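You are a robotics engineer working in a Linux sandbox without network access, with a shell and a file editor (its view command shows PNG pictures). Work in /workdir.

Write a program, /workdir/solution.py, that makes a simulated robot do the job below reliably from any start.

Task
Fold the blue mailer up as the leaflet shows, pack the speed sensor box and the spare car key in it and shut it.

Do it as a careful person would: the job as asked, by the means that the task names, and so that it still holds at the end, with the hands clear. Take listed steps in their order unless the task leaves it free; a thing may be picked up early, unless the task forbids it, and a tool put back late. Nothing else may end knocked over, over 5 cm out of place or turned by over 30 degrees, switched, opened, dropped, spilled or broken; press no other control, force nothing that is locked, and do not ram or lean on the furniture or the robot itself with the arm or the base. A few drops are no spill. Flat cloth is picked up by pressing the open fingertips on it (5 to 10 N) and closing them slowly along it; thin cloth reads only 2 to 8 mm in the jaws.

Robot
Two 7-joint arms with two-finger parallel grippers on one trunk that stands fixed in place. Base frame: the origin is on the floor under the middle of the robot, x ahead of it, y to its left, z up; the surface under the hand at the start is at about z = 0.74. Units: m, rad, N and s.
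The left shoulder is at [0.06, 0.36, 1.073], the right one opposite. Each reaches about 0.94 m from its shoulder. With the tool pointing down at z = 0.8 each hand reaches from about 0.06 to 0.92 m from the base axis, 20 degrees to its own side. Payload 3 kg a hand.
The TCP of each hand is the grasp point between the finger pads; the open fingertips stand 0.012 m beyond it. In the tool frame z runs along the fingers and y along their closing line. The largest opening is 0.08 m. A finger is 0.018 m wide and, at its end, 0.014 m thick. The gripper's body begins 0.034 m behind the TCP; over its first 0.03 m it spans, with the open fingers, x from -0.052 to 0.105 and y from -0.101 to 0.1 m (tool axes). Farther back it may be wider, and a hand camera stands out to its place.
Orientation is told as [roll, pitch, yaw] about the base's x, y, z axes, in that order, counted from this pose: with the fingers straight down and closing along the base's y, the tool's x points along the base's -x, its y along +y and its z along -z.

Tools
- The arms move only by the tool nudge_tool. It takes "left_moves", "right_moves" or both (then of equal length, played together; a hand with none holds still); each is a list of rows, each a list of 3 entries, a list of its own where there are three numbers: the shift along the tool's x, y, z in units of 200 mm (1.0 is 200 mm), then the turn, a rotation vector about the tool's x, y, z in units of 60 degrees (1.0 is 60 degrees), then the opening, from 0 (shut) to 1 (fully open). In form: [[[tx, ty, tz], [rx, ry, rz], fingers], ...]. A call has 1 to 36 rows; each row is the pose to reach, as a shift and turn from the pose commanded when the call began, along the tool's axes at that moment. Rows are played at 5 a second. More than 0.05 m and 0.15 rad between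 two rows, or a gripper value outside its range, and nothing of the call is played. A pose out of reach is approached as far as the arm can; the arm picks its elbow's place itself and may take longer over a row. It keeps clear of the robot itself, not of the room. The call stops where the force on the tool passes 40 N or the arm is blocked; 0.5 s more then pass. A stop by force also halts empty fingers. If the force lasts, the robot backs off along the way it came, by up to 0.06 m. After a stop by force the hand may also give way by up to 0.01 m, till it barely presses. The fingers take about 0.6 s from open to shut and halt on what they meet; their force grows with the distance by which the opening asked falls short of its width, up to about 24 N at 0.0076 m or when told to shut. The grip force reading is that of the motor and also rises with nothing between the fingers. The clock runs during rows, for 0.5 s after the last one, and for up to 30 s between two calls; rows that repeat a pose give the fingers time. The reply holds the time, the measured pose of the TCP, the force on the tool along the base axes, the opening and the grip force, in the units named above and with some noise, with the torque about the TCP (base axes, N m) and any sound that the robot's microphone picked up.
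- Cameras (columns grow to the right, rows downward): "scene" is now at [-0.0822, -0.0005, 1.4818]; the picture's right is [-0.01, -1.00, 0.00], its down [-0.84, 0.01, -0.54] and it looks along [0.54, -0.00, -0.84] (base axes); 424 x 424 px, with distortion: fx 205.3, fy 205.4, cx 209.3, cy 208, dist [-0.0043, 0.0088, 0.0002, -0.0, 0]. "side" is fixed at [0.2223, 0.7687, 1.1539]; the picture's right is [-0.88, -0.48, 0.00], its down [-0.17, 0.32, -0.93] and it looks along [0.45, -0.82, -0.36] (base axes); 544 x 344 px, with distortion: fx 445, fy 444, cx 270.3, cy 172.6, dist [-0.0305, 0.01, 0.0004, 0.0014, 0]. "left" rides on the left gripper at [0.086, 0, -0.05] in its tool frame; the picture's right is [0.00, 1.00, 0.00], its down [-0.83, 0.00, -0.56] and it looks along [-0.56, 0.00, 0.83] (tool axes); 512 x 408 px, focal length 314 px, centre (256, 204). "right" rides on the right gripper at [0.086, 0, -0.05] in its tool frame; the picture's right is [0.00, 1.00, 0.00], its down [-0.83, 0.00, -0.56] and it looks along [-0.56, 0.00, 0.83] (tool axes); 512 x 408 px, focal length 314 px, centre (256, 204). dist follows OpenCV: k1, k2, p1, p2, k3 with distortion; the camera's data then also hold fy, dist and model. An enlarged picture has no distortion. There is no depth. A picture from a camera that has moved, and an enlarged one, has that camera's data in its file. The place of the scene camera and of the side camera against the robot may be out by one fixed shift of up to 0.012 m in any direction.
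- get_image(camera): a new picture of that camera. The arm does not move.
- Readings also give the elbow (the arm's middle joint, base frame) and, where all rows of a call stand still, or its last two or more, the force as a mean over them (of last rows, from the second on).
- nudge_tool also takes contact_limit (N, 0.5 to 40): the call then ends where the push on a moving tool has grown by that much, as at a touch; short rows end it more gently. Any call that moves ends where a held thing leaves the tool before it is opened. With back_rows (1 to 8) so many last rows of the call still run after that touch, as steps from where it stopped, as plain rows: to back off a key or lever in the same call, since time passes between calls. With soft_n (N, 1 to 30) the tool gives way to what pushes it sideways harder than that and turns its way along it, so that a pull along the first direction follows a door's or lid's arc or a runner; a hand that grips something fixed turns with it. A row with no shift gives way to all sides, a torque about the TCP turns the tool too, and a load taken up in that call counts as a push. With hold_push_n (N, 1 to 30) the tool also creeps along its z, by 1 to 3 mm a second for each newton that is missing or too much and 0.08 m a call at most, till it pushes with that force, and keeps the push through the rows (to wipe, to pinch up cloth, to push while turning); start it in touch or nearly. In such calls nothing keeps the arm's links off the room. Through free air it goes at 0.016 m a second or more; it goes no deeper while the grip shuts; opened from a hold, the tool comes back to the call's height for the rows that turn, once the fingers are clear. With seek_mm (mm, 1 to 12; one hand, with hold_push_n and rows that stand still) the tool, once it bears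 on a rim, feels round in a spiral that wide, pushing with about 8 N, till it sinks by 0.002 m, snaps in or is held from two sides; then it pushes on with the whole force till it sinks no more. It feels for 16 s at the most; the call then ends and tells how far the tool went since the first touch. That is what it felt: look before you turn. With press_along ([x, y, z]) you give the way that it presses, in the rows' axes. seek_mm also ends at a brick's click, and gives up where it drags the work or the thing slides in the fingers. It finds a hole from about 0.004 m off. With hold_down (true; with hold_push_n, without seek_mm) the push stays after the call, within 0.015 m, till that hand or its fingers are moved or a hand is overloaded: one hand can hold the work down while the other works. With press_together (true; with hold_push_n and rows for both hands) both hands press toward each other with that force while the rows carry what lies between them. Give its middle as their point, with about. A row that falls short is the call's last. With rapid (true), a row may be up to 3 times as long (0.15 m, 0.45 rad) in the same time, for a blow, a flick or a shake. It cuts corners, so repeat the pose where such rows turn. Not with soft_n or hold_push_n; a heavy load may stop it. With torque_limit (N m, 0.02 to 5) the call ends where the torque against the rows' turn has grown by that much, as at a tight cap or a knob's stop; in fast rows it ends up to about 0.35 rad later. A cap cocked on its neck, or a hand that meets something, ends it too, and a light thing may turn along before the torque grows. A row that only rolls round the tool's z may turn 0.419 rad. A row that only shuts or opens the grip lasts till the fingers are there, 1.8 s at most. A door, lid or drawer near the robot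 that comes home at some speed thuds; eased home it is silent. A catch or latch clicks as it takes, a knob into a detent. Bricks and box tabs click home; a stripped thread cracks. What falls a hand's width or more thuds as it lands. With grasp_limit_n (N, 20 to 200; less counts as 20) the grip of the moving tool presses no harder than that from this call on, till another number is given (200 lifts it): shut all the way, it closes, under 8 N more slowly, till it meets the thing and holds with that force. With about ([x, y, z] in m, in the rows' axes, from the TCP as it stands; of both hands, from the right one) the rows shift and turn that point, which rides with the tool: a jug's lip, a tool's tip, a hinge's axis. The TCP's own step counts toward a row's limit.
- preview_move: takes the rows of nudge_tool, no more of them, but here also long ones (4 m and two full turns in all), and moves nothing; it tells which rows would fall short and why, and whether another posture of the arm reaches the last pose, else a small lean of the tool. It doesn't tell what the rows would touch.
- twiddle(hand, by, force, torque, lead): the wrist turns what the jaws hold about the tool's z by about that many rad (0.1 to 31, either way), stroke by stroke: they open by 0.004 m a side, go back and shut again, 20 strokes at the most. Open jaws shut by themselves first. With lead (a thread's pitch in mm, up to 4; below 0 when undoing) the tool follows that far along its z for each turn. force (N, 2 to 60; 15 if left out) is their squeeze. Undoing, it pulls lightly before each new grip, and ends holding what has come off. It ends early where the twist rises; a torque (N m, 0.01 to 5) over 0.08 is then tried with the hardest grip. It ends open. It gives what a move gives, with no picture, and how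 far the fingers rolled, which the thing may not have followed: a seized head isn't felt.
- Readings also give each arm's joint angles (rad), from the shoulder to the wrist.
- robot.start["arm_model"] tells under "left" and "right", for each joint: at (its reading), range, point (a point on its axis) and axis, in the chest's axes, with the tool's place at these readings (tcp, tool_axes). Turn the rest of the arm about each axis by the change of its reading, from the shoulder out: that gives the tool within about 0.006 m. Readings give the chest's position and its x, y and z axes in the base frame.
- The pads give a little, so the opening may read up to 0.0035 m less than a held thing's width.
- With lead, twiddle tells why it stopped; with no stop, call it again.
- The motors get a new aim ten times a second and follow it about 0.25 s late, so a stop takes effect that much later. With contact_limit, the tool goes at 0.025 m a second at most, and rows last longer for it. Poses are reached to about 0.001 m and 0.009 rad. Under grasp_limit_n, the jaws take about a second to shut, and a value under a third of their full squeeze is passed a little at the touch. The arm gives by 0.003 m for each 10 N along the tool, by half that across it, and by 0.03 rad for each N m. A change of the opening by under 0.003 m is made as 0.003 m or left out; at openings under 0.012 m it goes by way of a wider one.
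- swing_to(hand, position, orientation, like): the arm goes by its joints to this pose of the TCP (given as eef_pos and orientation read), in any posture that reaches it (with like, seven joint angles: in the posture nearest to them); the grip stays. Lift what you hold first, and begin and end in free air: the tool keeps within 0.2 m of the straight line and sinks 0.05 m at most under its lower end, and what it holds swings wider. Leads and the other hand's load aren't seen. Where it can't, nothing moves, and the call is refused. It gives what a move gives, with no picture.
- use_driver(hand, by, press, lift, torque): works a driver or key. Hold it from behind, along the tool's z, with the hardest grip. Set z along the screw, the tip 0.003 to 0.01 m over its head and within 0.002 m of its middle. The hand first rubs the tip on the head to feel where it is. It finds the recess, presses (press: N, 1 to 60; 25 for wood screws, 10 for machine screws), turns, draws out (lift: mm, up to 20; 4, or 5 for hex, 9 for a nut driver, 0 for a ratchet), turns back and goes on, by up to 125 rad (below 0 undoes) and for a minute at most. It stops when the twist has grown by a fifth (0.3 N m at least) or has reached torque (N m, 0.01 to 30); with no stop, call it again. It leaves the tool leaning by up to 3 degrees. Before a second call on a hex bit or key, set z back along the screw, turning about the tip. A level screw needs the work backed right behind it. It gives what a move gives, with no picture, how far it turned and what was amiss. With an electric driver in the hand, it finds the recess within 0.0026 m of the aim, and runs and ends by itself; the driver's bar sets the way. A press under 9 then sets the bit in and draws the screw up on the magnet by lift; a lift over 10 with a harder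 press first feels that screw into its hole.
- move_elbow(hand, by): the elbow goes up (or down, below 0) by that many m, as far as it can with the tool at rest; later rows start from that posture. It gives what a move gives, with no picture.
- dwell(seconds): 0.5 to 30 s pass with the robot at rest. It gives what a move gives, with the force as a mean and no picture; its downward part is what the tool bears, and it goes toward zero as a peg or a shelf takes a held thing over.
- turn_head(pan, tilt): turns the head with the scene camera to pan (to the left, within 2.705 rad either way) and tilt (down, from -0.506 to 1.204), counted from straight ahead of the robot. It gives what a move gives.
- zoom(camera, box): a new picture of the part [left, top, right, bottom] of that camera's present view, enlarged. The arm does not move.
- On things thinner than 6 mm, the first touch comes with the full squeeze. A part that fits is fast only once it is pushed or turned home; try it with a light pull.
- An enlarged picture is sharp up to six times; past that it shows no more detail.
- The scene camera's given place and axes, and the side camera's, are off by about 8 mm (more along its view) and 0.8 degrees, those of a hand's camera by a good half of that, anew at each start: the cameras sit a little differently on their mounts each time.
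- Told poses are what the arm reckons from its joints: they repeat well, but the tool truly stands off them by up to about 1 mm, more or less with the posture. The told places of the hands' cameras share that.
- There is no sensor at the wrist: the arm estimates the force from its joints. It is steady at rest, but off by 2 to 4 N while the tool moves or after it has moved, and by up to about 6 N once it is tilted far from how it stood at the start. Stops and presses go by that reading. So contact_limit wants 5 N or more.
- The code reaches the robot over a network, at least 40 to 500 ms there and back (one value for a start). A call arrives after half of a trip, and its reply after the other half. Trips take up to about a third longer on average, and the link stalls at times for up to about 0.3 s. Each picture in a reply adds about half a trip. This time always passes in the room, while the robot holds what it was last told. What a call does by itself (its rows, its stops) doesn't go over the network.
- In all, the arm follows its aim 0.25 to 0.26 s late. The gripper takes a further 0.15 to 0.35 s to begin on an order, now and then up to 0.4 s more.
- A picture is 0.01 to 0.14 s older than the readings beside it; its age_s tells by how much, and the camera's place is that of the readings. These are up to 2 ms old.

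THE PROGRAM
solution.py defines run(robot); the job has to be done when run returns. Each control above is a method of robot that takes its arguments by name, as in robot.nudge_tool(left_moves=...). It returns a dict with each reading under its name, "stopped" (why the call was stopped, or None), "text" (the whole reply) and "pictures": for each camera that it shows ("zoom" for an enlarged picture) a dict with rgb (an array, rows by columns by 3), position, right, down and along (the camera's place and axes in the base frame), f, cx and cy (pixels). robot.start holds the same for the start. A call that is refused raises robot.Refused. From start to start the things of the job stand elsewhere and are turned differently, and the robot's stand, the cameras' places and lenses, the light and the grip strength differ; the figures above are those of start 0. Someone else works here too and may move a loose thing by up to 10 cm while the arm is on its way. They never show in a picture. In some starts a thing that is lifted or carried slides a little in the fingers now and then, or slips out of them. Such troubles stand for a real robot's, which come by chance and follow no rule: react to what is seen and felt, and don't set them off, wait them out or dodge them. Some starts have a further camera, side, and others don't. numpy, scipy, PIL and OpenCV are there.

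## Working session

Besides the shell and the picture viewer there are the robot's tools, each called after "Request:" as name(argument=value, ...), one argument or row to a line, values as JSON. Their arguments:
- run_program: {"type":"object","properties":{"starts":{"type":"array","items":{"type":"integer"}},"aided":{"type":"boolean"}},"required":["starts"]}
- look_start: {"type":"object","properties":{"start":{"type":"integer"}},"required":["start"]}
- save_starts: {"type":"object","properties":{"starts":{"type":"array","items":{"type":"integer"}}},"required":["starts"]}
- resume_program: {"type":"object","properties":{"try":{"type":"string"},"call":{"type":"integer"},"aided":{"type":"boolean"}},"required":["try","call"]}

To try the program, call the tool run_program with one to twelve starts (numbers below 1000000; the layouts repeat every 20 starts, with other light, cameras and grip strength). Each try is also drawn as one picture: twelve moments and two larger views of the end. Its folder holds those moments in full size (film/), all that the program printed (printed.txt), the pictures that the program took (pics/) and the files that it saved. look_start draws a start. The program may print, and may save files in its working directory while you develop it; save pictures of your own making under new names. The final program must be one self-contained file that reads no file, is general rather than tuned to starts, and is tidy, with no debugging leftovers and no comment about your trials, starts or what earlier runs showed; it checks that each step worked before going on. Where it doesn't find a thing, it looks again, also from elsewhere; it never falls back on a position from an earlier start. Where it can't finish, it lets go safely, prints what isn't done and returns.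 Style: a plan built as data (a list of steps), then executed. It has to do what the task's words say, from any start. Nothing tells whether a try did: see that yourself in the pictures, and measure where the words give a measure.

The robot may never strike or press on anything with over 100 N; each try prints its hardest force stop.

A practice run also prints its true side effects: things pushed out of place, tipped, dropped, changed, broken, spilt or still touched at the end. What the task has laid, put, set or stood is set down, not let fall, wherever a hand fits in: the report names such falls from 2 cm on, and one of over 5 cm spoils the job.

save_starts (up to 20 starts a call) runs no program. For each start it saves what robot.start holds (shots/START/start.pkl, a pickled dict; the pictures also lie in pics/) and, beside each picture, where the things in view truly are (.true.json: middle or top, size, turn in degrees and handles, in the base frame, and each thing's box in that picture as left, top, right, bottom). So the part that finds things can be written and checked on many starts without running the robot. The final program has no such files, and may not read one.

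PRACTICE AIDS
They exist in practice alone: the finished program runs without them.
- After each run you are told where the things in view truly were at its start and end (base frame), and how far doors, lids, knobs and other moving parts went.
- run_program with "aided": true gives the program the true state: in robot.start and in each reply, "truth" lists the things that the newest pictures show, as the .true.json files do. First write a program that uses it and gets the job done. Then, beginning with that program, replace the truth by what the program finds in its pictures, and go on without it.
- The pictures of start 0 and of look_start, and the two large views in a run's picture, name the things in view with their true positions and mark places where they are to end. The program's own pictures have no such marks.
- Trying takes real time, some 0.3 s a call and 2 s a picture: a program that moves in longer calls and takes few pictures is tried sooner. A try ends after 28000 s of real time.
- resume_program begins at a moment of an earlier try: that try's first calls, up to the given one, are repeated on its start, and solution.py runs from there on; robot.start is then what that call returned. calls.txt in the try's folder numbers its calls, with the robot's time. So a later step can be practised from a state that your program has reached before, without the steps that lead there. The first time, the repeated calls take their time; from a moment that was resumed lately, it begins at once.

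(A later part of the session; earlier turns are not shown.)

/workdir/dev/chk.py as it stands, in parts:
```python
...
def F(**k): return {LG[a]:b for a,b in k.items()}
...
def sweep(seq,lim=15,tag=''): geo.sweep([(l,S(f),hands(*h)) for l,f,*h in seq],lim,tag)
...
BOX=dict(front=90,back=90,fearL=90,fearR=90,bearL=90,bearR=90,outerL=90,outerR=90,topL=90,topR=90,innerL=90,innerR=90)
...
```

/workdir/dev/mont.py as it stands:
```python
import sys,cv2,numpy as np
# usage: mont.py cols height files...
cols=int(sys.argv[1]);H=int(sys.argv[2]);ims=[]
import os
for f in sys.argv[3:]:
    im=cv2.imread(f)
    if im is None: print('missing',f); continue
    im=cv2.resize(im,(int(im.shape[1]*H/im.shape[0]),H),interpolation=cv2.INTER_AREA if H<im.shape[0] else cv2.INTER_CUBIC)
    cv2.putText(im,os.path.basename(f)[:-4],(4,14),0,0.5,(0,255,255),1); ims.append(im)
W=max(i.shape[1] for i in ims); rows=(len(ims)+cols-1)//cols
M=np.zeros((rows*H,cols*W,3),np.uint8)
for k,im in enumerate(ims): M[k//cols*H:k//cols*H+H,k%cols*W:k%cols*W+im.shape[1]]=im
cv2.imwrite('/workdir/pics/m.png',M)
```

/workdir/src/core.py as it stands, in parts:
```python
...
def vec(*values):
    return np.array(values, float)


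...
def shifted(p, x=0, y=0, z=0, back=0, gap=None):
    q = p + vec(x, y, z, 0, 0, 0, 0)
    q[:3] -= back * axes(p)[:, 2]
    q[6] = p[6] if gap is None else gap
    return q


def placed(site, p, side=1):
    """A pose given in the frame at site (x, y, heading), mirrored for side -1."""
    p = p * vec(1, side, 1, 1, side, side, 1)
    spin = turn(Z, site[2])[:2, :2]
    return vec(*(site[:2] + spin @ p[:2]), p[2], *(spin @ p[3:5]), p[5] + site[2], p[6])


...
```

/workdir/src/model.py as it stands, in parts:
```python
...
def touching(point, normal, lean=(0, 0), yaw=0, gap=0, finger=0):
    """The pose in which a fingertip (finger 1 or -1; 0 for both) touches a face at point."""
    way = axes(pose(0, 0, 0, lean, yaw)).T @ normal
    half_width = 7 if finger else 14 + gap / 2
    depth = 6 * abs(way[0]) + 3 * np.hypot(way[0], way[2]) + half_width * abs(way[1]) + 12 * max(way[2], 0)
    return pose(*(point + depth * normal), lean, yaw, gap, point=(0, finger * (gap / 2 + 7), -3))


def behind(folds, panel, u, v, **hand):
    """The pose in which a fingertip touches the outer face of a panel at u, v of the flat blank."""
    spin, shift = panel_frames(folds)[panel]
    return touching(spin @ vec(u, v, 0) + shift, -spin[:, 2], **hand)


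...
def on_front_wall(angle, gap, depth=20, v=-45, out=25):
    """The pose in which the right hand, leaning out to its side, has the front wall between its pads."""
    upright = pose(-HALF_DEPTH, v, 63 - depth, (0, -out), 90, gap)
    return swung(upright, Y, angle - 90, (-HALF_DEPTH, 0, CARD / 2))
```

```bash
cd /workdir && cat src/model.py && cat src/steps.py
```

```text
# ---------------------------------------------------------------- the mailer
# Its frame lies in the middle of the floor panel: u toward the lid, v to the left.
CARD = 3.0
HALF_DEPTH = 51.5


def rect(u0, u1, v0, v1):
    return [(u0, v0), (u1, v0), (u1, v1), (u0, v1)]


def mailer_panels():
    """For each panel of the flat blank: its parent, a point and the axis of its crease, its outline."""
    panels = {
        "floor": (None, None, None, rect(-51.5, 51.5, -88.2, 88.2)),
        "front": ("floor", (-51.5, 0), Y, rect(-113, -51.5, -84.7, 84.7)),
        "back": ("floor", (51.5, 0), -Y, rect(51.5, 112, -84.7, 84.7)),
        "lid": ("back", (112, 0), -Y, rect(112, 212, -77, 77)),
        "flap": ("lid", (212, 0), -Y, [(212, -73), (252, -73), (262, -69), (266, -59),
                                       (266, 59), (262, 69), (252, 73), (212, 73)]),
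    }
    ear = [(54, 84.7), (110.5, 84.7), (110.5, 107), (94.5, 131), (54, 131)]
    wing = [(114, 77), (120, 95), (135, 113), (158, 128), (188, 128), (207, 77)]
    for side, name in HAND.items():
        for part, parent, crease, outline in (
                ("front ear", "front", 84.7, [(-u, v) for u, v in ear]),
                ("back ear", "back", 84.7, ear),
                ("wing", "lid", 77, wing),
                ("outer", "floor", 88.2, rect(-52, 52, 88.2, 149.5)),
                ("top", name + " outer", 149.5, rect(-48, 48, 149.5, 156)),
                ("inner", name + " top", 156, rect(-47, 47, 156, 215.5))):
            panels[f"{name} {part}"] = (parent, (0, side * crease), side * X, [(u, side * v) for u, v in outline])
    return panels


PANELS = mailer_panels()


def panel_frames(folds):
    """Rotation and shift that take each panel from the flat blank to its folded place."""
    frames = {}
    for name, (parent, point, axis, _) in PANELS.items():
        if parent is None:
            frames[name] = np.eye(3), np.zeros(3)
            continue
        spin, pivot = turn(axis, folds.get(name, 0)), vec(*point, CARD / 2)
        outer_spin, outer_shift = frames[parent]
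        frames[name] = outer_spin @ spin, outer_shift + outer_spin @ (pivot - spin @ pivot)
    return frames


def touching(point, normal, lean=(0, 0), yaw=0, gap=0, finger=0):
    """The pose in which a fingertip (finger 1 or -1; 0 for both) touches a face at point."""
    way = axes(pose(0, 0, 0, lean, yaw)).T @ normal
    half_width = 7 if finger else 14 + gap / 2
    depth = 6 * abs(way[0]) + 3 * np.hypot(way[0], way[2]) + half_width * abs(way[1]) + 12 * max(way[2], 0)
    return pose(*(point + depth * normal), lean, yaw, gap, point=(0, finger * (gap / 2 + 7), -3))


def behind(folds, panel, u, v, **hand):
    """The pose in which a fingertip touches the outer face of a panel at u, v of the flat blank."""
    spin, shift = panel_frames(folds)[panel]
    return touching(spin @ vec(u, v, 0) + shift, -spin[:, 2], **hand)


def blend(first, last, share):
    share = np.clip(share, 0, 1)
    return vec(*first) * (1 - share) + vec(*last) * share



def on_front_wall(angle, gap, depth=20, v=-45, out=25):
    """The pose in which the right hand, leaning out to its side, has the front wall between its pads."""
    upright = pose(-HALF_DEPTH, v, 63 - depth, (0, -out), 90, gap)
    return swung(upright, Y, angle - 90, (-HALF_DEPTH, 0, CARD / 2))

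class Job:
    def __init__(self, robot):
        self.rig = Rig(robot)
        self.site = None
        self.folds = {}

    def look(self):
        self.rig.robot.get_image(camera="scene")
        self.site = true_site()
        self.folds = {LONG[k]: v for k, v in true_angles().items()}

    def own(self, side, legs):
        """Legs written for the left side of the mailer, for either side of it as it lies."""
        return [leg if np.isscalar(leg) else placed(self.site, leg, side) for leg in legs]

    def work(self, side, *legs, **options):
        return self.rig.move(side, *self.own(side, legs), **options)

    def help(self, side, *legs, **options):
        return self.rig.move(-side, *self.own(side, legs), **options)

    def both(self, side, work, help):
        self.rig.move_both({side: self.own(side, work), -side: self.own(side, help)})

    def hold(self, side, p, force):
        """The helping hand comes down on the card at pose p and leans on it."""
        self.help(side, shifted(p, z=25), 60, shifted(p, z=4), 7.5, shifted(p, z=-force / STIFFNESS))

    def release(self, hand, height=40):
        p = self.rig.aim[hand]
        self.rig.move(hand, 40, shifted(p, z=12), 220, shifted(p, z=height))

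    def raise_back(self):
        edge = self.edge - self.site[0]
        def fork(u, v, z):
            return pose(u, v, z, lean=(0, 50), gap=80, point=(0, 40, 0))
        def under(angle, r=187):
            off = 11 + 3 * cos(angle)
            return fork(HALF_DEPTH + r * cos(angle) + off * sin(angle), 56 - min(angle, 90) / 10, 1.5 + r * sin(angle) - off * cos(angle))
        tip = pose(-103, -40, 10, lean=(-10, 0))
        self.both(1, [fork(238, 130, 70), fork(238, 100, 25)], [shifted(tip, z=30), 60, tip])
        self.help(1, 15, shifted(tip, z=-8.5 - (edge + 103) * 0.19))
        self.work(1, 80, fork(238, 58, 25), fork(238, 56, 32))
        hold = touching(vec(-10, 0, CARD), Z, lean=(-25, 0), gap=80)
        self.help(1, 30, tip, 220, shifted(tip, z=40), shifted(hold, z=45))
        self.hold(1, hold, 18)
        self.work(1, 120, *map(under, span(14, 105, 8)))
        tell(self, 'back up', 1)
        self.work(1, 160, *map(under, span(105, 38, 10)), 220, shifted(under(38), y=100))
        self.release(-1, 50)

    def fold_front(self):
        def under(angle, r=48):
            return pose(-HALF_DEPTH - r * cos(angle) - 3 * sin(angle), 55, 1.5 + r * sin(angle) - 3 * cos(angle),
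                        lean=(-35, 0), gap=80, point=(-8, -47, -1))
        hold = touching(vec(5, -40, CARD), Z, lean=(12, 0), gap=70)
        self.both(1, [pose(0, 220, 140, gap=80), pose(-70, 170, 100, lean=(-15, 0), gap=80)], [shifted(hold, z=40)])
        self.hold(1, hold, 26)
        self.work(1, shifted(under(-12), x=-35, z=50), 100, shifted(under(-12), x=-30), under(-12),
                  50, *map(under, span(-12, 139, 8)))
        tell(self, 'front', 1)
        self.rig.wait(5)
        tell(self, 'front held', 1)
        self.work(1, 90, *map(under, span(139, 60, 10)), 220, shifted(under(60), x=-15, z=40), pose(-70, 180, 130, gap=80))
        self.release(-1, 75)

    def hold_strip(self, side):
        hold = touching(vec(0, -175, CARD), Z, lean=(0, -15), yaw=90, gap=70)
        self.help(side, shifted(hold, z=100))
        self.hold(side, hold, 25)

    def fold_back(self):
        def over(angle, r=200):
            return behind({"back": angle}, "back", HALF_DEPTH + r, 40, lean=(np.interp(angle, (95, 135), (0, 32)), 0))
        self.help(1, pose(-10, -160, 90, gap=70))
        self.hold_strip(1)
        rest = self.folds["back"]
        start = shifted(over(rest - 12), x=22)
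        self.work(1, pose(0, 150, 240), pose(start[0], 55, 240), start, 120, *map(over, span(rest, 140, 8)), over(137, 50))
        tell(self, 'back', 1)
        for a in (145,150,155,160):
            self.work(1, 20, over(a, 50))
            tell(self, 'back', 1)
        self.rig.wait(5)
        tell(self, 'back held', 1)
        self.work(1, 40, over(130, 50), 160, over(130), *map(over, span(130, 70, 8)), 220, shifted(over(70), z=55), pose(60, 200, 260))

    def fold_ears(self, side):
        def front(angle):
            ly, yaw, u, v = blend((20, 0, 75.5, 118.7), (35, -20, 85.5, 114.7), (angle - 60) / 60)
            return behind({**self.folds, "left front ear": angle}, "left front ear", -u, v, lean=(0, ly), yaw=yaw)
        def back(angle):
            lx, ly, yaw, u = blend((15, 39, 65, 87.5), (18, 75, 104, 89.5), (angle - 20) / 90)
            v = np.interp(angle, (90, 140), (118.7, 106.7))
            wall = self.folds["back"] - np.interp(angle, (0, 60), (0, 9))
            return behind({"back": wall, "left back ear": angle}, "left back ear", u, v, lean=(lx, ly), yaw=yaw, gap=80, finger=-1)
        self.work(side, shifted(front(-20), y=40, z=70), shifted(front(-20), z=45), front(-20), 60, *map(front, span(-20, 160, 10)))
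        self.rig.wait(5)
        self.work(side, 100, *map(front, span(160, 60, 15)), 220, shifted(front(60), y=40, z=40),
                  shifted(back(-35), y=50, z=20), 120, back(-35), 60, *map(back, span(-35, 160, 10)))
        self.rig.wait(5)
        self.work(side, 100, *map(back, span(160, 60, 15)), 220, shifted(back(60), y=60, z=40))

    def take_front(self, side):
        rest = self.folds["front"]
        self.help(side, shifted(on_front_wall(rest, 40), z=60), 120, on_front_wall(rest, 40), on_front_wall(rest, 0))

    def carry(self, side, site):
        lifted = shifted(on_front_wall(self.folds["front"] + 5, 0), z=2)
        self.help(side, 60, lifted)
        self.site = vec(*site)
        self.help(side, 80, lifted)

    def stand_front(self, side):
        self.help(side, 40, shifted(on_front_wall(88, 0), z=1), 7.5, shifted(on_front_wall(88, 0), z=-3))
        self.folds["front"] = 88

    def drop_front(self, side):
        self.help(side, 20, on_front_wall(85, 0), on_front_wall(85, 40), 220, shifted(on_front_wall(85, 40), z=70), pose(-60, -220, 190, yaw=45, gap=40))

    def raise_side(self, side):
        def under(angle):
            return behind({"left outer": angle}, "left inner", -20, 200, lean=(0, 50), gap=80, finger=1)
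        low = pose(-20, 200, 25, lean=(0, 50), gap=80, point=(0, 40, 0))
        level = on_front_wall(88, 0)
        self.both(side, [shifted(low, y=45, z=50), shifted(low, y=40)], [40, level, swung(level, X, 8, (0, -130, 0))])
        self.work(side, 100, low)
        self.help(side, 40, shifted(level, z=1), 7.5, shifted(level, z=-3))
        self.work(side, 100, *map(under, span(16, 90, 8)))
        tell(self, 'side up', side)
        self.work(side, 150, *map(under, span(90, 36, 12)), shifted(under(36), y=40))

    def roll_side(self, side):
        def chain(t):
            return {"left outer": min(t, 91), "left top": np.clip(t - 91, 0, 90), "left inner": np.clip(t - 181, 0, 89)}
        def roll(t):
            lean = np.interp(t, (181, 250), (22, 0))
            hand = dict(lean=(0, lean), finger=-1)
            shut = behind(chain(max(t, 181)), "left inner", -4, 196, **hand)
            return behind(chain(t), "left inner", -4, 196, gap=(92 - shut[1]) / cos(lean), **hand)
        self.work(side, shifted(roll(30), y=20, z=20), 100, roll(30))
        self.work(side, 60, *map(roll, span(30, 95, 10)))
        self.help(side, 20, shifted(on_front_wall(90, 0), z=-3))
        self.work(side, 60, *map(roll, span(95, 250, 10)))

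    def lock_side(self, side):
        def pinch(gap, z=23):
            return pose(-4, 90.5 - gap / 2, z, gap=gap)
        self.work(side, 30, pinch(20))
        for gap in (10, 10.4, 9.6, 10, 10.8, 9.2, 10):
            self.work(side, 30, pinch(16), pinch(16), *[pinch(gap)] * 4)
            text = self.rig.reading["text"]; g = self.rig.gap(side)
            self.work(side, 6, pinch(gap, 14))
            brief(self, 'pressed %.1f' % g, 'outer%s top%s inner%s' % (('L' if side > 0 else 'R',) * 3), side)
            clicked = "click" in text + self.rig.reading["text"]
            self.work(side, 15, pinch(gap))
            if clicked:
                break
        else:
            raise Trouble("the tab did not click into its slot")
        self.work(side, 30, pose(-4, 85, 23, gap=30), 120, pose(-4, 85, 90, gap=30), 220, pose(-20, 220, 170, gap=30))

    def stand_back(self, side):
        def over(angle):
            return behind({"back": angle}, "back", HALF_DEPTH + 200, 40)
        self.work(side, pose(20, 230, 200), pose(130, 150, 260), shifted(over(60), z=65), over(60),
                  80, *map(over, span(60, 91, 8)), 40, over(84), 220, shifted(over(84), x=10, z=50), pose(60, 200, 260),
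                  pose(20, 260, 130, lean=(0, 40), gap=80))

    def swap(self, side):
        """The hand on this side is freed for work; the other one takes the front wall."""
        self.help(side, pose(-40, -240, 190, yaw=45, gap=40))
        self.drop_front(-side)
        self.look()
        self.take_front(side)
        self.stand_front(side)
```

```bash
cd /workdir && cat dev/harness.py dev/mk.py dev/chk.py dev/x10.py dev/x11.py
```

```text
# ---------------- dev harness
import pickle
RESUME=None
TRUTH={}
class Spy:
    def __init__(s,r): s.r=r; s.Refused=r.Refused; s.start=r.start; s.clock=r.start.get('clock',0); s.n=NCALL; s.note(r.start)
    def note(s,r):
        s.clock=r.get('clock',s.clock); t=r.get('truth')
        if t:
            for x in (t['things'] if isinstance(t,dict) else t): TRUTH[x['name'].replace('blue mailer ','')]=x
    def __getattr__(s,n):
        def f(**k):
            r=getattr(s.r,n)(**k); s.n+=1; s.note(r); return r
        return f
NCALL=0
NAMES={'front':'front wall','back':'back wall','lid':'lid','flap':'tuck flap'}
for _s,_n in(('L','left'),('R','right')):
    for _k,_v in dict(fear='front ear',bear='back ear',wing='lid wing',outer='outer wall',top='wall top',inner='inner wall').items(): NAMES[_k+_s]=_n+' '+_v
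def true_angles(): return {k:TRUTH[v]['now'] for k,v in NAMES.items() if v in TRUTH}
def true_site():
    m=TRUTH['blue mailer']; return vec(1e3*m['centre'][0],1e3*m['centre'][1],wrap(m['yaw']+90))
def tell(job,tag,side=None):
    m=TRUTH['blue mailer']; r=job.rig
    s='%s t%.0f '%(tag,r.robot.clock)+' '.join('%s %.0f'%(k,v) for k,v in true_angles().items() if abs(v)>=1)+' | %.0f %.0f %.0f'%tuple(true_site())+(' z%.0f tilt%s'%(m['centre'][2]*1e3-741,m['tilt']) if m['tilt'] or m['centre'][2]>0.7425 else '')
    for h in ([side] if side else []): s+=' | lag %s F %s'%(np.round(r.lag(h),1),np.round(r.force(h)))
    print(s)
def snap(job,name,cam='side',at=(0,0,50),rad=170):
    c=job.rig.robot.get_image(camera=cam)['pictures'][cam]
    P=(placed(job.site,pose(*at))[:3]+TABLE)/1e3; d=P-c['position']; z=d@c['along']; u=vec(c['cx']+c['f']*(d@c['right'])/z,c['cy']+c['f']*(d@c['down'])/z)
    H,W=c['rgb'].shape[:2]; r=min(rad/1e3*c['f']/z,H/2); rx=r*W/H; x0=np.clip(u[0]-rx,0,W-2*rx); y0=np.clip(u[1]-r,0,H-2*r)
    p=job.rig.robot.zoom(camera=cam,box=[int(b) for b in(x0,y0,x0+2*rx,y0+2*r)])['pictures']['zoom']
    cv2.imwrite(name+'.png',p['rgb'][:,:,::-1])
def run(robot):
    robot=Spy(robot); job=Job(robot); log={}
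    if RESUME:
        st=pickle.loads(RESUME); job.rig.aim=st.pop('aim'); TRUTH.update({**st.pop('truth'),**TRUTH}); job.rig.reading={**st.pop('reading'),**{k:v for k,v in robot.start.items() if k!='pictures'}}; job.__dict__.update(st)
    def mark(name):
        log[name]=(robot.n,pickle.dumps(dict(aim=job.rig.aim,truth=TRUTH,reading={k:v for k,v in job.rig.reading.items() if k not in('pictures','truth','text','arm_model')},**{k:v for k,v in job.__dict__.items() if k not in('rig','eyes')})))
        pickle.dump(log,open('state.pkl','wb'))
    job_mark[0]=mark
    try: test(job)
    except (Trouble,robot.Refused) as e:
        print('HALT',str(e)[:200])
        for h in HAND: tell(job,'halt',h)
        snap(job,'halt_scene','scene')
        try: snap(job,'halt_side')
        except robot.Refused: pass
    mark('end'); print('marks',{k:v[0] for k,v in log.items()})
job_mark=[None]
def mark(name): job_mark[0](name)
LONG={'front':'front','back':'back','lid':'lid','flap':'flap'}
for _s,_n in(('L','left'),('R','right')):
    for _k,_v in dict(fear='front ear',bear='back ear',wing='wing',outer='outer',top='top',inner='inner').items(): LONG[_k+_s]=_n+' '+_v
def steps(job,*plan):
    for p in plan:
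        p=p if isinstance(p,tuple) else (p,); name=p[0]+''.join(map(str,p[1:])); mark(name)
        getattr(job,p[0])(*p[1:]); job.look(); tell(job,'== '+name)
def sounds(job):
    for l in job.rig.reading['text'].splitlines():
        if any(k in l.lower() for k in('sound','click','thud','heard','microph')): print('   ',l[:160])
def brief(job,tag,keys,side=None):
    a=true_angles(); r=job.rig
    print(tag,' '.join('%s %.0f'%(k,a[k]) for k in keys.split() if k in a),'| %.0f %.0f %.0f'%tuple(true_site()),'z%.0f t%s'%(TRUTH['blue mailer']['centre'][2]*1e3-741,TRUTH['blue mailer']['tilt']),*(['| lag %s F %s gap %.1f'%(np.round(r.lag(side),1),np.round(r.force(side)),r.gap(side))] if side else [])); sounds(job)
LAY={(609, 64): 0, (597, 20): 1, (603, -74): 2, (593, 55): 3, (632, -71): 4, (570, -122): 5, (596, -39): 6, (559, -97): 7, (616, -66): 8, (644, -92): 9, (612, -110): 10, (661, 151): 11, (635, -64): 12, (565, 118): 13, (624, -86): 14, (587, -152): 15, (715, 102): 16, (588, 63): 17, (560, -96): 18, (532, 103): 19}
"""mk.py exp.py [run mark]: builds solution.py = src parts + harness + experiment"""
import sys,pickle,glob,os
s=''.join(open('/workdir/src/%s.py'%n).read() for n in('core','model','vision','steps') if os.path.exists('/workdir/src/%s.py'%n))+open('/workdir/dev/harness.py').read()
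if len(sys.argv)>2:
    d=glob.glob('/workdir/runs/%s*'%(sys.argv[2] if '_' in sys.argv[2] else '%03d_'%int(sys.argv[2])))[0]
    n,blob=pickle.load(open(d+'/state.pkl','rb'))[sys.argv[3]]; print('resume',os.path.basename(d),'call',n)
    s=s.replace('RESUME=None','RESUME=%r'%blob).replace('NCALL=0','NCALL=%d'%n)
open('/workdir/solution.py','w').write(s+open(sys.argv[1]).read())
import sys; sys.path[:0]=['/workdir/dev']
import geo, numpy as np
from geo import sheet
exec(open('/workdir/src/core.py').read()+open('/workdir/src/model.py').read())
SH={'front':'front','back':'back','lid':'lid','flap':'flap'}
for _s,_n in(('L','left'),('R','right')):
    for _k,_v in dict(fear='front ear',bear='back ear',wing='wing',outer='outer',top='top',inner='inner').items(): SH[_n+' '+_v]=_k+_s
LG={v:k for k,v in SH.items()}
def F(**k): return {LG[a]:b for a,b in k.items()}
def S(f): return {SH[k]:v for k,v in f.items()}
def G(p): return (shifted(p,back=12.5)[:3],axes(p),p[6])
def hands(a=None,b=None): return {k:G(p) for k,p in(('a',a),('b',b)) if p is not None}
def sweep(seq,lim=15,tag=''): geo.sweep([(l,S(f),hands(*h)) for l,f,*h in seq],lim,tag)
def draw(f,a=None,b=None,**k): return geo.draw(S(f),hands(a,b),**k)
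def gaps(f,a=None,b=None,lim=15): return geo.gaps(S(f),hands(a,b),lim)
BOX=dict(front=90,back=90,fearL=90,fearR=90,bearL=90,bearR=90,outerL=90,outerR=90,topL=90,topR=90,innerL=90,innerR=90)
def worst(seq,skip=lambda a,b:False,lim=25):
    w=(lim,None)
    for l,f,*h in seq:
        for (a,b),d in gaps(f,*h,lim=lim).items():
            if not skip(a,b) and d<w[0]: w=(round(d,1),a,b,l)
    return w
def test(job):
    rig=job.rig; job.look()
    steps(job,('stand_back',-1),('raise_side',-1),('roll_side',-1),('lock_side',-1))
    snap(job,'a','scene')
    steps(job,('swap',1),('raise_side',1),('roll_side',1),('lock_side',1))
    snap(job,'b'); snap(job,'c','scene')
def test(job):
    rig=job.rig; job.look(); s=1; K='lid flap wingL'
    def B(a): return {'back':90,'left wing':a}
    def stroke(a):
        lx,ly=blend((10,45),(-45,35),(a-45)/115)
        return behind(B(a),'left wing',175,115,lean=(lx,ly))
    def opener(a):
        spin,shift=panel_frames(B(a))['left wing']
        return touching(spin@vec(175,117,3)+shift,spin[:,2],lean=(-50,25))
    def see(tag): job.look(); brief(job,tag,K,s)
    job.work(s,pose(40,240,150,lean=(10,45)),shifted(stroke(-25),y=60),stroke(-25),60,*map(stroke,span(-25,60,10))); see('w60')
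    job.work(s,60,*map(stroke,span(60,160,10))); see('w160')
    rig.wait(5); see('held')
    job.work(s,100,*map(stroke,span(160,60,10))); see('rest')
    mark('wing1')
    job.work(s,shifted(stroke(60),x=-70),shifted(opener(115),x=-50),opener(115)); see('in')
    for a in (70,45,0):
        job.work(s,60,*map(opener,span(100,a,10))); see('open%d'%a)
        job.work(s,100,*map(opener,span(a,105,10))); see(' free')
    job.work(s,shifted(opener(105),x=-60),shifted(stroke(0),x=-100,y=70),shifted(stroke(-25),y=70),stroke(-25)); see('round')
    job.work(s,60,*map(stroke,span(-25,93,10))); see('w93'); rig.wait(3)
    job.work(s,100,*map(stroke,span(93,30,10))); see(' free')
```

```bash
cd /workdir && cat dev/geo.py && cat /tmp/s2.py /tmp/pack.py; ls runs | tail; ls start0/pics; cat shots/17/pics/*scene.true.json | head -150
```

```text
"""Kinematic clearance model, mm, box frame (z=0 on the table)."""
import numpy as np, cv2
from scipy.spatial import ConvexHull
from scipy.spatial.transform import Rotation as Rot
def A(*a): return np.array(a,float)
def rot(axis,deg):
    axis=np.asarray(axis,float); return Rot.from_rotvec(axis/np.linalg.norm(axis)*np.radians(deg)).as_matrix()
X,Y,Z=np.eye(3); R0=np.diag([-1.,1.,-1.])
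def rect(u0,u1,v0,v1): return [(u0,v0),(u1,v0),(u1,v1),(u0,v1)]
P={'base':(None,None,None,rect(-51.5,51.5,-88.2,88.2)),
 'front':('base',(-51.5,0),Y,rect(-113,-51.5,-84.7,84.7)),
 'back':('base',(51.5,0),-Y,rect(51.5,112,-84.7,84.7)),
 'lid':('back',(112,0),-Y,rect(112,212,-77,77)),
 'flap':('lid',(212,0),-Y,[(212,-73),(252,-73),(262,-69),(266,-59),(266,59),(262,69),(252,73),(212,73)])}
for s,n in((1,'L'),(-1,'R')):
    m=lambda pts,k=1:[(k*u,s*v) for u,v in pts]
    ear=[(54,84.7),(110.5,84.7),(110.5,107),(94.5,131),(54,131)]
    P['fear'+n]=('front',(0,s*84.7),s*X,m(ear,-1)); P['bear'+n]=('back',(0,s*84.7),s*X,m(ear))
    P['wing'+n]=('lid',(0,s*77),s*X,m([(114,77),(120,95),(135,113),(158,128),(188,128),(207,77)]))
    P['outer'+n]=('base',(0,s*88.2),s*X,m(rect(-52,52,88.2,149.5)))
    P['top'+n]=('outer'+n,(0,s*149.5),s*X,m(rect(-48,48,149.5,156)))
    P['inner'+n]=('top'+n,(0,s*156),s*X,m(rect(-47,47,156,215.5)))
def frames(a):
    F={'base':(np.eye(3),np.zeros(3))}
    for n,(par,pt,ax,_) in P.items():
        if par is None: continue
        Rp,tp=F[par]; R=rot(ax,a.get(n,0)); o=A(*pt,1.5); F[n]=(Rp@R,tp+Rp@(o-R@o))
    return F
def on(a,n,u,v,z=1.5):
    R,t=frames(a)[n]; return R@A(u,v,z)+t
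def box(x0,x1,y0,y1,z0,z1): return np.array([(x,y,z) for x in(x0,x1) for y in(y0,y1) for z in(z0,z1)],float)
def cyl(r,z0,z1): return np.array([(r*np.cos(t),r*np.sin(t),z) for t in np.arange(12)*np.pi/6 for z in(z0,z1)])
FIN=np.array([(sx*x,y,z) for sx in(1,-1) for x,y,z in[(6,0,12.5),(6,14,12.5),(9,0,9.5),(9,14,9.5),(9,0,-5),(9,14,-5)]],float)
FIN2=np.array([(sx*x,y,z) for sx in(1,-1) for x,y,z in[(9,6,-5),(9,14.5,-5),(10.5,26,-23),(10.5,26,-36),(10.5,10,-36)]],float)
H={'tip+':FIN,'tip-':FIN*A(1,-1,1),'fin+':FIN2,'fin-':FIN2*A(1,-1,1),
 'palm':np.vstack([box(-14,14,-96,96,-34,-34),box(-19,19,-102,102,-42,-42),box(-31,31,-102,102,-100,-100)]),
 'block':box(-52,-25,-17,17,-40,-78),
 'cam':box(-13,13,-13,13,-13,13)@rot(Y,-34).T+A(90,0,-57),
 'stalk':np.vstack([box(28,32,-4,4,-88,-96),box(80,84,-4,4,-60,-68)]),
 'cable':box(-14,14,-104,-40,-95,-126),
 'l7':cyl(44,-100,-160),'btn':box(-32,32,30,88,-107,-145),'l6':cyl(48,-160,-262)}
V={n:np.array([(u,v,z) for u,v in p[3] for z in(0,3)],float) for n,p in P.items()}
for h in'ab':
    for n,v in H.items(): V[h+':'+n]=v
V['table']=box(0,600,-600,600,-40,0)
def uniq(d):
    d=d/np.linalg.norm(d,axis=1)[:,None]; out=[]
    for x in d:
        if all(abs(x@y)<0.9999 for y in out): out.append(x)
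    return np.array(out)
def feats(v):
    h=ConvexHull(v); E=[]
    for i,f in enumerate(h.simplices):
        for k,j in enumerate(h.neighbors[i]):
            if h.equations[i,:3]@h.equations[j,:3]<0.9999: e=np.delete(f,k); E.append(v[e[0]]-v[e[1]])
    return uniq(h.equations[:,:3]),uniq(np.array(E)),v.mean(0),np.linalg.norm(v-v.mean(0),axis=1).max()
FE={n:feats(v) for n,v in V.items()}
def sat(n,m,T,lim):
    (Ra,ta),(Rb,tb)=T[n],T[m]; fa,ea,ca,ra=FE[n]; fb,eb,cb,rb=FE[m]
    if np.linalg.norm(Ra@ca+ta-Rb@cb-tb)>ra+rb+lim: return lim
    va=V[n]@Ra.T+ta; vb=V[m]@Rb.T+tb
    def sep(ax): pa=va@ax.T; pb=vb@ax.T; return np.maximum(pa.min(0)-pb.max(0),pb.min(0)-pa.max(0)).max()
    d=sep(np.vstack([fa@Ra.T,fb@Rb.T]))
    if d>lim: return lim
    ax=np.cross((ea@Ra.T)[:,None],(eb@Rb.T)[None]).reshape(-1,3); l=np.linalg.norm(ax,axis=1)
    return max(d,sep(ax[l>1e-4]/l[l>1e-4,None]))
def place(a,hands,edge=-50):
    """hands: {'a':(tcp,R,opening_mm)}"""
    T=dict(frames(a)); T['table']=(np.eye(3),A(edge,0,0))
    for h,(p,R,w) in hands.items():
        for n in H: T[h+':'+n]=(R,p+(R@A(0,w/2*(1 if n[-1]=='+' else -1),0) if n[-1] in'+-' else 0))
    return T
def gaps(a,hands,lim=8,edge=-50):
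    T=place(a,hands,edge)
    out={}
    for n in T:
        if ':' not in n: continue
        for m in T:
            if ':' in m and m[0]<=n[0]: continue
            d=sat(n,m,T,lim)
            if d<lim-1e-6: out[n,m]=d
    return out
def sweep(seq,lim=8,tag=''):
    """seq of (label,angles,hands): worst gap for each pair"""
    W={}
    for l,a,h in seq:
        for k,d in gaps(a,h,lim).items():
            if k not in W or d<W[k][0]: W[k]=(d,l)
    print(tag,'; '.join('%s/%s %.0f@%s'%(k[0],k[1],d,l) for k,(d,l) in sorted(W.items(),key=lambda x:x[1][0]) if not(k[0][:4] in('b:ti','b:fi') and k[1][:3] in('tab','bas','inn','out','top'))))
HULL={n:ConvexHull(v) for n,v in V.items()}
def draw(a,hands,az=-150,el=30,c=(30,0,60),scale=0.9,size=(420,340),label=''):
    T=place(a,hands); e=rot(Z,az)@rot(Y,-el)@X; r=np.cross(Z,e); r/=np.linalg.norm(r); d=np.cross(r,e)
    Wd,Hh=size; img=np.full((Hh,Wd,3),235,np.uint8); zb=np.full((Hh,Wd),-1e9); yy,xx=np.mgrid[:Hh,:Wd]; idb=np.zeros((Hh,Wd),int); k=0
    for n,(R,t) in T.items():
        col=A(120,170,205) if n=='table' else A(200,120,50) if ':' not in n else A(60,60,60) if n[2:5] in('tip','cam','blo','sta') else A(215,245,215) if n[0]=='a' else A(215,215,250)
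        v=V[n]@R.T+t-A(*c); q=np.c_[v@r*scale+Wd/2,v@d*scale+Hh/2,v@e]; k+=1
        for f,eq in zip(HULL[n].simplices,HULL[n].equations):
            nn=R@eq[:3]
            if nn@e<1e-3: continue
            m=np.zeros((Hh,Wd),np.uint8); cv2.fillConvexPoly(m,np.round(q[f,:2]*16).astype(np.int32),1,shift=4); m=m>0
            z=q[f[0],2]-((xx[m]-q[f[0],0])*(nn@r)+(yy[m]-q[f[0],1])*(nn@d))/scale/(nn@e); z=np.minimum(z,q[f,2].max())
            ok=z>zb[m]; I=(yy[m][ok],xx[m][ok]); zb[I]=z[ok]; idb[I]=k; img[I]=col*(0.62+0.38*abs(nn@A(0.3,0.5,0.81)))
    img[:-1][idb[1:]!=idb[:-1]]=0; img[:,:-1][idb[:,1:]!=idb[:,:-1]]=0
    cv2.putText(img,label,(4,14),0,0.45,(0,0,200),1); return img
def sheet(ims,cols=3,name='/workdir/pics/g.png'):
    ims=list(ims)
    while len(ims)%cols: ims.append(ims[0]*0)
    cv2.imwrite(name,np.vstack([np.hstack(ims[i:i+cols]) for i in range(0,len(ims),cols)]))
def tool(az,lean,spin=0):
    """hand stands on side az (0: far, 90: left, 180: near), leans that way; spin 0: camera on the upper side"""
    return rot(Z,az)@rot(Y,lean)@rot(Z,spin)@R0
def tcp(R,w,where,local):
    """TCP such that the tool point local (x, y from a finger's pad with sign, z) is at where"""
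    x,y,z=local; return A(*where)-R@A(x,y+np.sign(y)*w/2,z)
exec(open('/workdir/dev/chk.py').read())
def mir(p): return placed(vec(0,0,0),p,-1)
hold=mir(pose(-33,85,42,lean=(-35,0),gap=9.5))
print('hold'); sweep([(0,F(**BOX,wingL=90,wingR=90),None,hold),(1,F(**BOX,wingL=90,wingR=90),None,shifted(hold,gap=34)),(2,F(**BOX,wingL=90,wingR=90),None,shifted(hold,gap=34,back=40))],20)
def stroke(a):
    lx,ly=blend((10,45),(-45,35),(a-45)/115)
    u,v=blend((157,119),(150,110),a/70) if a<90 else blend((150,110),(165,115),(a-90)/50)
    return behind(F(**BOX,wingL=a),'left wing',u,v,lean=(lx,ly))
sweep([(a,F(**BOX,wingL=a,wingR=90),stroke(a),hold) for a in range(-15,161,10)],20,'wing')
def back(lx,ly,yaw,z=40,gap=80): return touching(vec(53,0,z),X,lean=(lx,ly),yaw=yaw,gap=gap)
for k in [(45,0,0),(45,0,180),(50,-15,0),(55,0,180),(35,0,180)]:
    sweep([(0,F(**BOX,wingL=90,wingR=90),None,back(*k))],20,str(k))
def grip(phi,r=44,v=56,lean=80,gap=3,yaw=-90):
    p=pose(51.5,v,162+r,lean=(0,lean),yaw=yaw,gap=gap)
    return swung(p,-Y,phi,(51.5,0,162))
for r,v,lean,yaw in((44,56,90,-90),(44,56,75,-90),(47,56,75,-90),(48,54,65,-90),(47,56,75,90)):
  for phi in(95,105):
    sweep([(phi,F(**BOX,wingL=90,wingR=90,flap=phi),grip(phi,r,v,lean,yaw=yaw))],12,str((r,v,lean,yaw,phi)))
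exec(open('/workdir/dev/chk.py').read())
import sys,time
from scipy.optimize import differential_evolution, minimize
wing=float(sys.argv[1]); flap=float(sys.argv[2]); seed=int(sys.argv[3]); YM=float(sys.argv[4]); NEED=float(sys.argv[5])
geo.V['item']=geo.box(-20,20,-50,50,-10,10); geo.FE['item']=geo.feats(geo.V['item'])
geo.V['sideL']=geo.box(-52,52,80.2,89.7,0,65); geo.V['sideR']=geo.box(-52,52,-89.7,-80.2,0,65)
for n in('sideL','sideR'): geo.FE[n]=geo.feats(geo.V[n])
A=dict(BOX,wingL=wing,wingR=wing,flap=flap)
OB=['front','back','lid','flap','wingL','wingR','sideL','sideR','table']
HP=['tip+','tip-','fin+','fin-','palm','block','cam','stalk','cable','l7','btn']
def build(x):
    u,v,z,yaw,pitch,roll,e,gam,h=x
    Ri=turn(Z,yaw)@turn(X,pitch)@turn(Y,roll); c=vec(u,v,z)
    g=pose(0,e,-10+h,lean=(0,gam),yaw=-90,gap=46)
    return Ri,c,Ri@axes(g),c+Ri@g[:3]
def clear(x,verbose=False):
    Ri,c,R,tips=build(x)
    T=geo.place(A,{'a':(tips-R[:,2]*12.5,R,46)},-400); T['table']=(np.eye(3),vec(-300,0,0)); T['item']=(Ri,c); T['sideL']=T['sideR']=(np.eye(3),np.zeros(3))
    pen=0
    for n in ['a:'+h for h in HP]+['item']:
        for m in (OB[:-1]+["base"] if n=="item" else OB):
            need=0 if m=="base" else NEED
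            d=geo.sat(n,m,T,need+0.01 if not verbose else 8)
            pen+=max(0,need-d)
            if verbose and d<8: print('  ',n,m,round(d,1),end=';')
    P=geo.V['item']@turn(Z,x[3]).T+c
    pen+=max(0,P[:,0].max()-48)+max(0,-42-P[:,0].min())+max(0,abs(P[:,1]).max()-72)
    pen+=max(0,2+9*abs(sin(x[7]))-x[8])
    return pen
f=lambda x: x[2]-13+5*clear(x)+0.02*abs(x[5])+0.02*abs(x[4])
t=time.time()
r=differential_evolution(f,[(-25,25),(-28,28),(13,80),(-YM,YM),(-55,55),(-40,40),(0,38),(-45,45),(2,9)],popsize=14,maxiter=400,seed=seed,tol=1e-4,polish=False,recombination=0.9,mutation=(0.4,0.8))
print('wing',wing,'flap',flap,'f',round(r.fun,1),np.round(r.x,1),'pen',round(clear(r.x,True),2),round(time.time()-t))
Ri,c,R,tips=build(r.x); print(np.round(pose_of(tips,R,-90,46),1))
037_start3
037_start37
037_start6
038_start17
039_start17
040_start17
041_start17
042_start17
043_start17
044_start17
000_left.json
000_left.png
000_right.json
000_right.png
000_scene.json
000_scene.png
000_side.json
000_side.png
{"time_s": 0.0, "things": [{"name": "blue mailer", "centre": [0.588, 0.063, 0.741], "size": [0.176, 0.103, 0.003], "yaw": -89.0, "tilt": 0, "foot_top_z": [0.74, 0.743], "box": [190, 201, 231, 221]}, {"name": "speed sensor box", "centre": [0.503, 0.408, 0.75], "size": [0.1, 0.04, 0.02], "yaw": 7.0, "tilt": 0, "foot_top_z": [0.74, 0.76], "box": [123, 208, 139, 229]}, {"name": "blue mailer inside", "top": [0.592, 0.063, 0.743], "size": [0.132, 0.076], "yaw": -89.0}, {"name": "spare car key", "centre": [0.597, -0.227, 0.748], "size": [0.068, 0.036, 0.016], "yaw": -106.0, "tilt": 0, "foot_top_z": [0.74, 0.756], "box": [268, 208, 284, 219]}, {"name": "blue mailer right inner wall", "centre": [0.59, -0.123, 0.741], "handles": [[0.59, -0.146, 0.741]], "moves": "turns", "axis":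 [-1.0, -0.01, 0.0], "pivot": [0.589, -0.093, 0.741], "now": -0.0, "shut_open": [90.0, 0.0], "box": [245, 206, 259, 223]}, {"name": "blue mailer right wall top", "centre": [0.589, -0.09, 0.741], "moves": "turns", "axis": [-1.0, -0.01, 0.0], "pivot": [0.589, -0.087, 0.741], "now": -0.0, "shut_open": [90.0, 0.0], "box": [244, 206, 246, 222]}, {"name": "blue mailer right outer wall", "centre": [0.589, -0.056, 0.741], "moves": "turns", "axis": [-1.0, -0.01, 0.0], "pivot": [0.589, -0.026, 0.741], "now": -0.0, "shut_open": [90.0, 0.0], "box": [231, 204, 245, 223]}, {"name": "blue mailer right front ear", "centre": [0.508, -0.046, 0.741], "handles": [[0.512, -0.063, 0.741]], "moves": "turns", "axis": [-1.0, -0.01, 0.0], "pivot": [0.506, -0.023, 0.741], "now": -0.0, "shut_open": [90.0, 0.0], "box": [229, 222, 240, 233]}, {"name": "blue mailer right back ear", "centre": [0.669, -0.044, 0.741], "handles": [[0.666, -0.061, 0.741]], "moves": "turns", "axis": [-1.0, -0.01, 0.0], "pivot": [0.671, -0.021, 0.741], "now": 0.0, "shut_open": [90.0, 0.0], "box": [230, 195, 240, 204]}, {"name": "blue mailer left inner wall", "centre": [0.585, 0.248, 0.741], "handles": [[0.585, 0.271, 0.741]], "moves": "turns", "axis": [1.0, 0.01, 0.0], "pivot": [0.586, 0.219, 0.741], "now": -0.0, "shut_open": [90.0, 0.0], "box": [163, 201, 180, 217]}, {"name": "blue mailer front wall", "centre": [0.506, 0.062, 0.741], "moves": "turns", "axis": [-0.01, 1.0, 0.0], "pivot": [0.536, 0.062, 0.741], "now": 0.0, "shut_open": [90.0, 0.0], "box": [190, 219, 230, 233]}, {"name": "blue mailer left wall top", "centre": [0.586, 0.215, 0.741], "moves": "turns", "axis": [1.0, 0.01, 0.0], "pivot": [0.586, 0.212, 0.741], "now": -0.0, "shut_open": [90.0, 0.0], "box": [176, 201, 181, 217]}, {"name": "blue mailer right lid wing",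 "centre": [0.751, -0.035, 0.741], "handles": [[0.761, -0.056, 0.741]], "moves": "turns", "axis": [-1.0, -0.01, 0.0], "pivot": [0.749, -0.013, 0.741], "now": 0.0, "shut_open": [90.0, 0.0], "box": [229, 183, 240, 195]}, {"name": "blue mailer back wall", "centre": [0.67, 0.064, 0.741], "moves": "turns", "axis": [0.01, -1.0, 0.0], "pivot": [0.639, 0.063, 0.741], "now": -0.0, "shut_open": [90.0, 0.0], "box": [195, 192, 231, 204]}, {"name": "blue mailer left outer wall", "centre": [0.586, 0.182, 0.741], "moves": "turns", "axis": [1.0, 0.01, 0.0], "pivot": [0.587, 0.151, 0.741], "now": -0.0, "shut_open": [90.0, 0.0], "box": [176, 201, 194, 219]}, {"name": "blue mailer left front ear", "centre": [0.506, 0.169, 0.741], "handles": [[0.509, 0.186, 0.741]], "moves": "turns", "axis": [1.0, 0.01, 0.0], "pivot": [0.504, 0.147, 0.741], "now": -0.0, "shut_open": [90.0, 0.0], "box": [179, 218, 191, 229]}]}
```

View /workdir/start0/pics/000_scene.png

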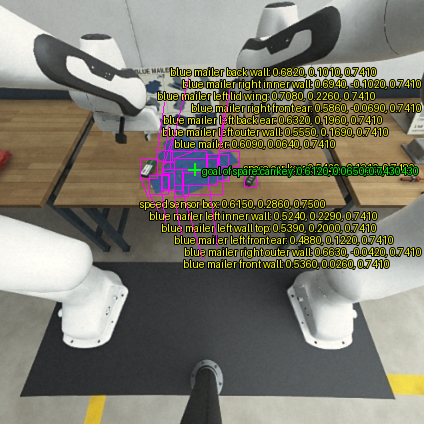

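```bash
cd /workdir && ls runs/043_start17 runs/044_start17 runs/044_start17/film; python3 dev/mont.py 2 420 runs/043_start17/b.png runs/043_start17/c.png; ls pics | head -50
```

```text
runs/043_start17:
a.png
b.png
c.png
calls.txt
film
film.png
pics
printed.txt
solution.py
state.pkl

runs/044_start17:
calls.txt
film
film.png
pics
printed.txt
solution.py
state.pkl

runs/044_start17/film:
00_206s.png
01_232s.png
02_260s.png
03_293s.png
04_317s.png
05_326s.png
06_338s.png
07_343s.png
08_348s.png
09_354s.png
10_363s.png
11_369s.png
g.png
m.png
o.png
```

View /workdir/pics/m.png

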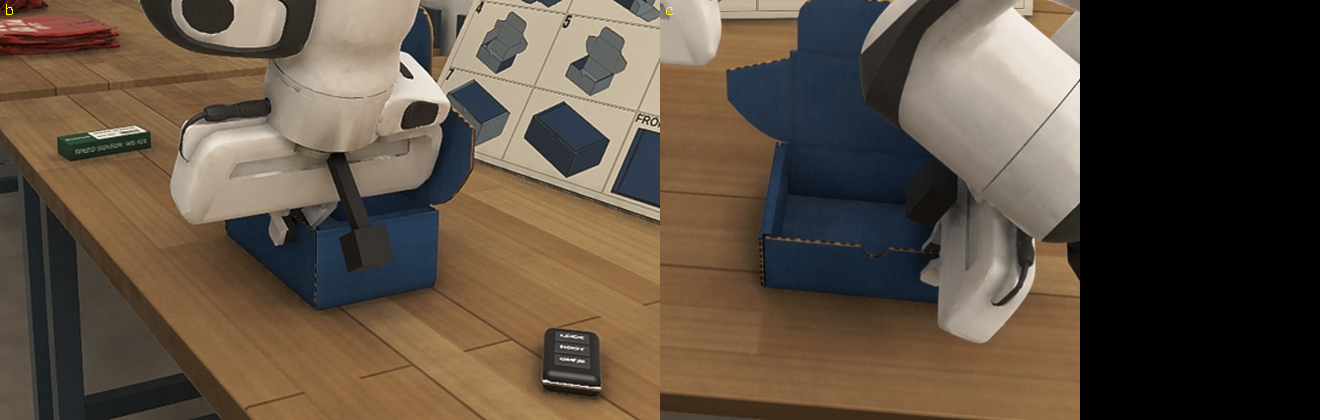

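```bash
cd /workdir
cat > /tmp/s3.py <<'E'
exec(open('/workdir/dev/chk.py').read())
def mir(p): return placed(vec(0,0,0),p,-1)
front=shifted(on_front_wall(90,3),z=0)
def flap(a,lx=0,ly=40,yaw=-90,v=45,r=42):
    return behind(F(**BOX,flap=a),'flap',212+r,v,lean=(lx,ly),yaw=yaw)
for k in [dict(),dict(ly=25),dict(lx=20,ly=30),dict(yaw=0,ly=20,lx=15),dict(yaw=0,ly=35,lx=15)]:
    sweep([(a,F(**BOX,wingL=90,flap=a),flap(a,**k),front) for a in range(-15,101,15)],15,'flap %s'%k)
def top(ly=15,gap=50,u=-5): return touching(vec(u,91,64.5),Z,lean=(0,ly),yaw=-90,gap=gap)
print(top())
sweep([(L,F(**BOX,wingL=90,wingR=90,lid=L,flap=100),None,mir(top())) for L in range(0,91,15)],15,'top')
E
python3 /tmp/s3.py
```

```text
flap {} a:fin-/flap -5@-15; b:cable/wingR -2@-15; b:palm/wingR -0@-15; b:palm/lid -0@-15; a:tip-/flap -0@-15; b:tip+/front -0@-15; b:tip-/front 0@-15; a:tip+/flap 1@90; b:cable/lid 1@-15; b:palm/flap 2@90; b:fin+/front 6@-15; b:fin-/front 6@-15; b:cable/flap 10@90; a:fin+/flap 12@90; b:palm/topR 15@-15
flap {'ly': 25} a:fin-/flap -4@-15; b:cable/wingR -2@-15; b:palm/wingR -0@-15; b:palm/lid -0@-15; b:tip+/front -0@-15; a:tip-/flap 0@0; b:tip-/front 0@-15; a:tip+/flap 0@90; b:cable/lid 1@-15; b:palm/flap 2@90; b:fin+/front 6@-15; b:fin-/front 6@-15; b:cable/flap 10@90; a:fin+/flap 15@90; b:palm/topR 15@-15
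flap {'lx': 20, 'ly': 30} b:cable/wingR -2@-15; b:palm/wingR -0@-15; b:palm/lid -0@-15; b:tip+/front -0@-15; b:tip-/front 0@-15; a:tip-/flap 0@-15; a:tip+/flap 0@75; b:cable/lid 1@-15; a:fin-/flap 1@-15; b:palm/flap 2@90; b:fin+/front 6@-15; b:fin-/front 6@-15; b:cable/flap 10@90; a:fin+/flap 13@90; b:palm/topR 15@-15
flap {'yaw': 0, 'ly': 20, 'lx': 15} b:cable/wingR -2@-15; b:palm/wingR -0@-15; b:palm/lid -0@-15; b:tip+/front -0@-15; b:tip-/front 0@-15; a:tip+/flap 0@75; a:tip-/flap 0@-15; b:cable/lid 1@-15; a:fin+/flap 1@-15; b:palm/flap 2@90; a:fin-/flap 4@-15; b:fin+/front 6@-15; b:fin-/front 6@-15; b:cable/flap 10@90; b:palm/topR 15@-15
flap {'yaw': 0, 'ly': 35, 'lx': 15} b:cable/wingR -2@-15; b:palm/wingR -0@-15; b:palm/lid -0@-15; b:tip+/front -0@-15; b:tip-/front 0@-15; a:tip+/flap 0@75; a:tip-/flap 0@-15; b:cable/lid 1@-15; a:fin+/flap 2@-15; b:palm/flap 2@90; a:fin-/flap 3@-15; b:fin+/front 6@-15; b:fin-/front 6@-15; b:cable/flap 10@90; b:palm/topR 15@-15
[ -5.          90.22354286  66.15513679   0.          15.
 -90.          50.        ]
top b:block/flap -19@30; b:block/lid -12@30; b:block/wingR -9@30; b:tip-/wingR 4@0; b:tip+/wingR 4@45; b:tip-/lid 5@60; b:tip+/front 6@0; b:tip+/fearR 7@0; b:tip-/bearR 7@0; b:palm/wingR 7@0; b:fin+/wingR 8@45; b:fin-/wingR 8@0; b:tip+/lid 8@75; b:palm/lid 9@15; b:fin+/lid 9@75; b:fin-/lid 9@45; b:tip+/flap 9@75; b:palm/flap 13@45; b:fin+/flap 13@60
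```

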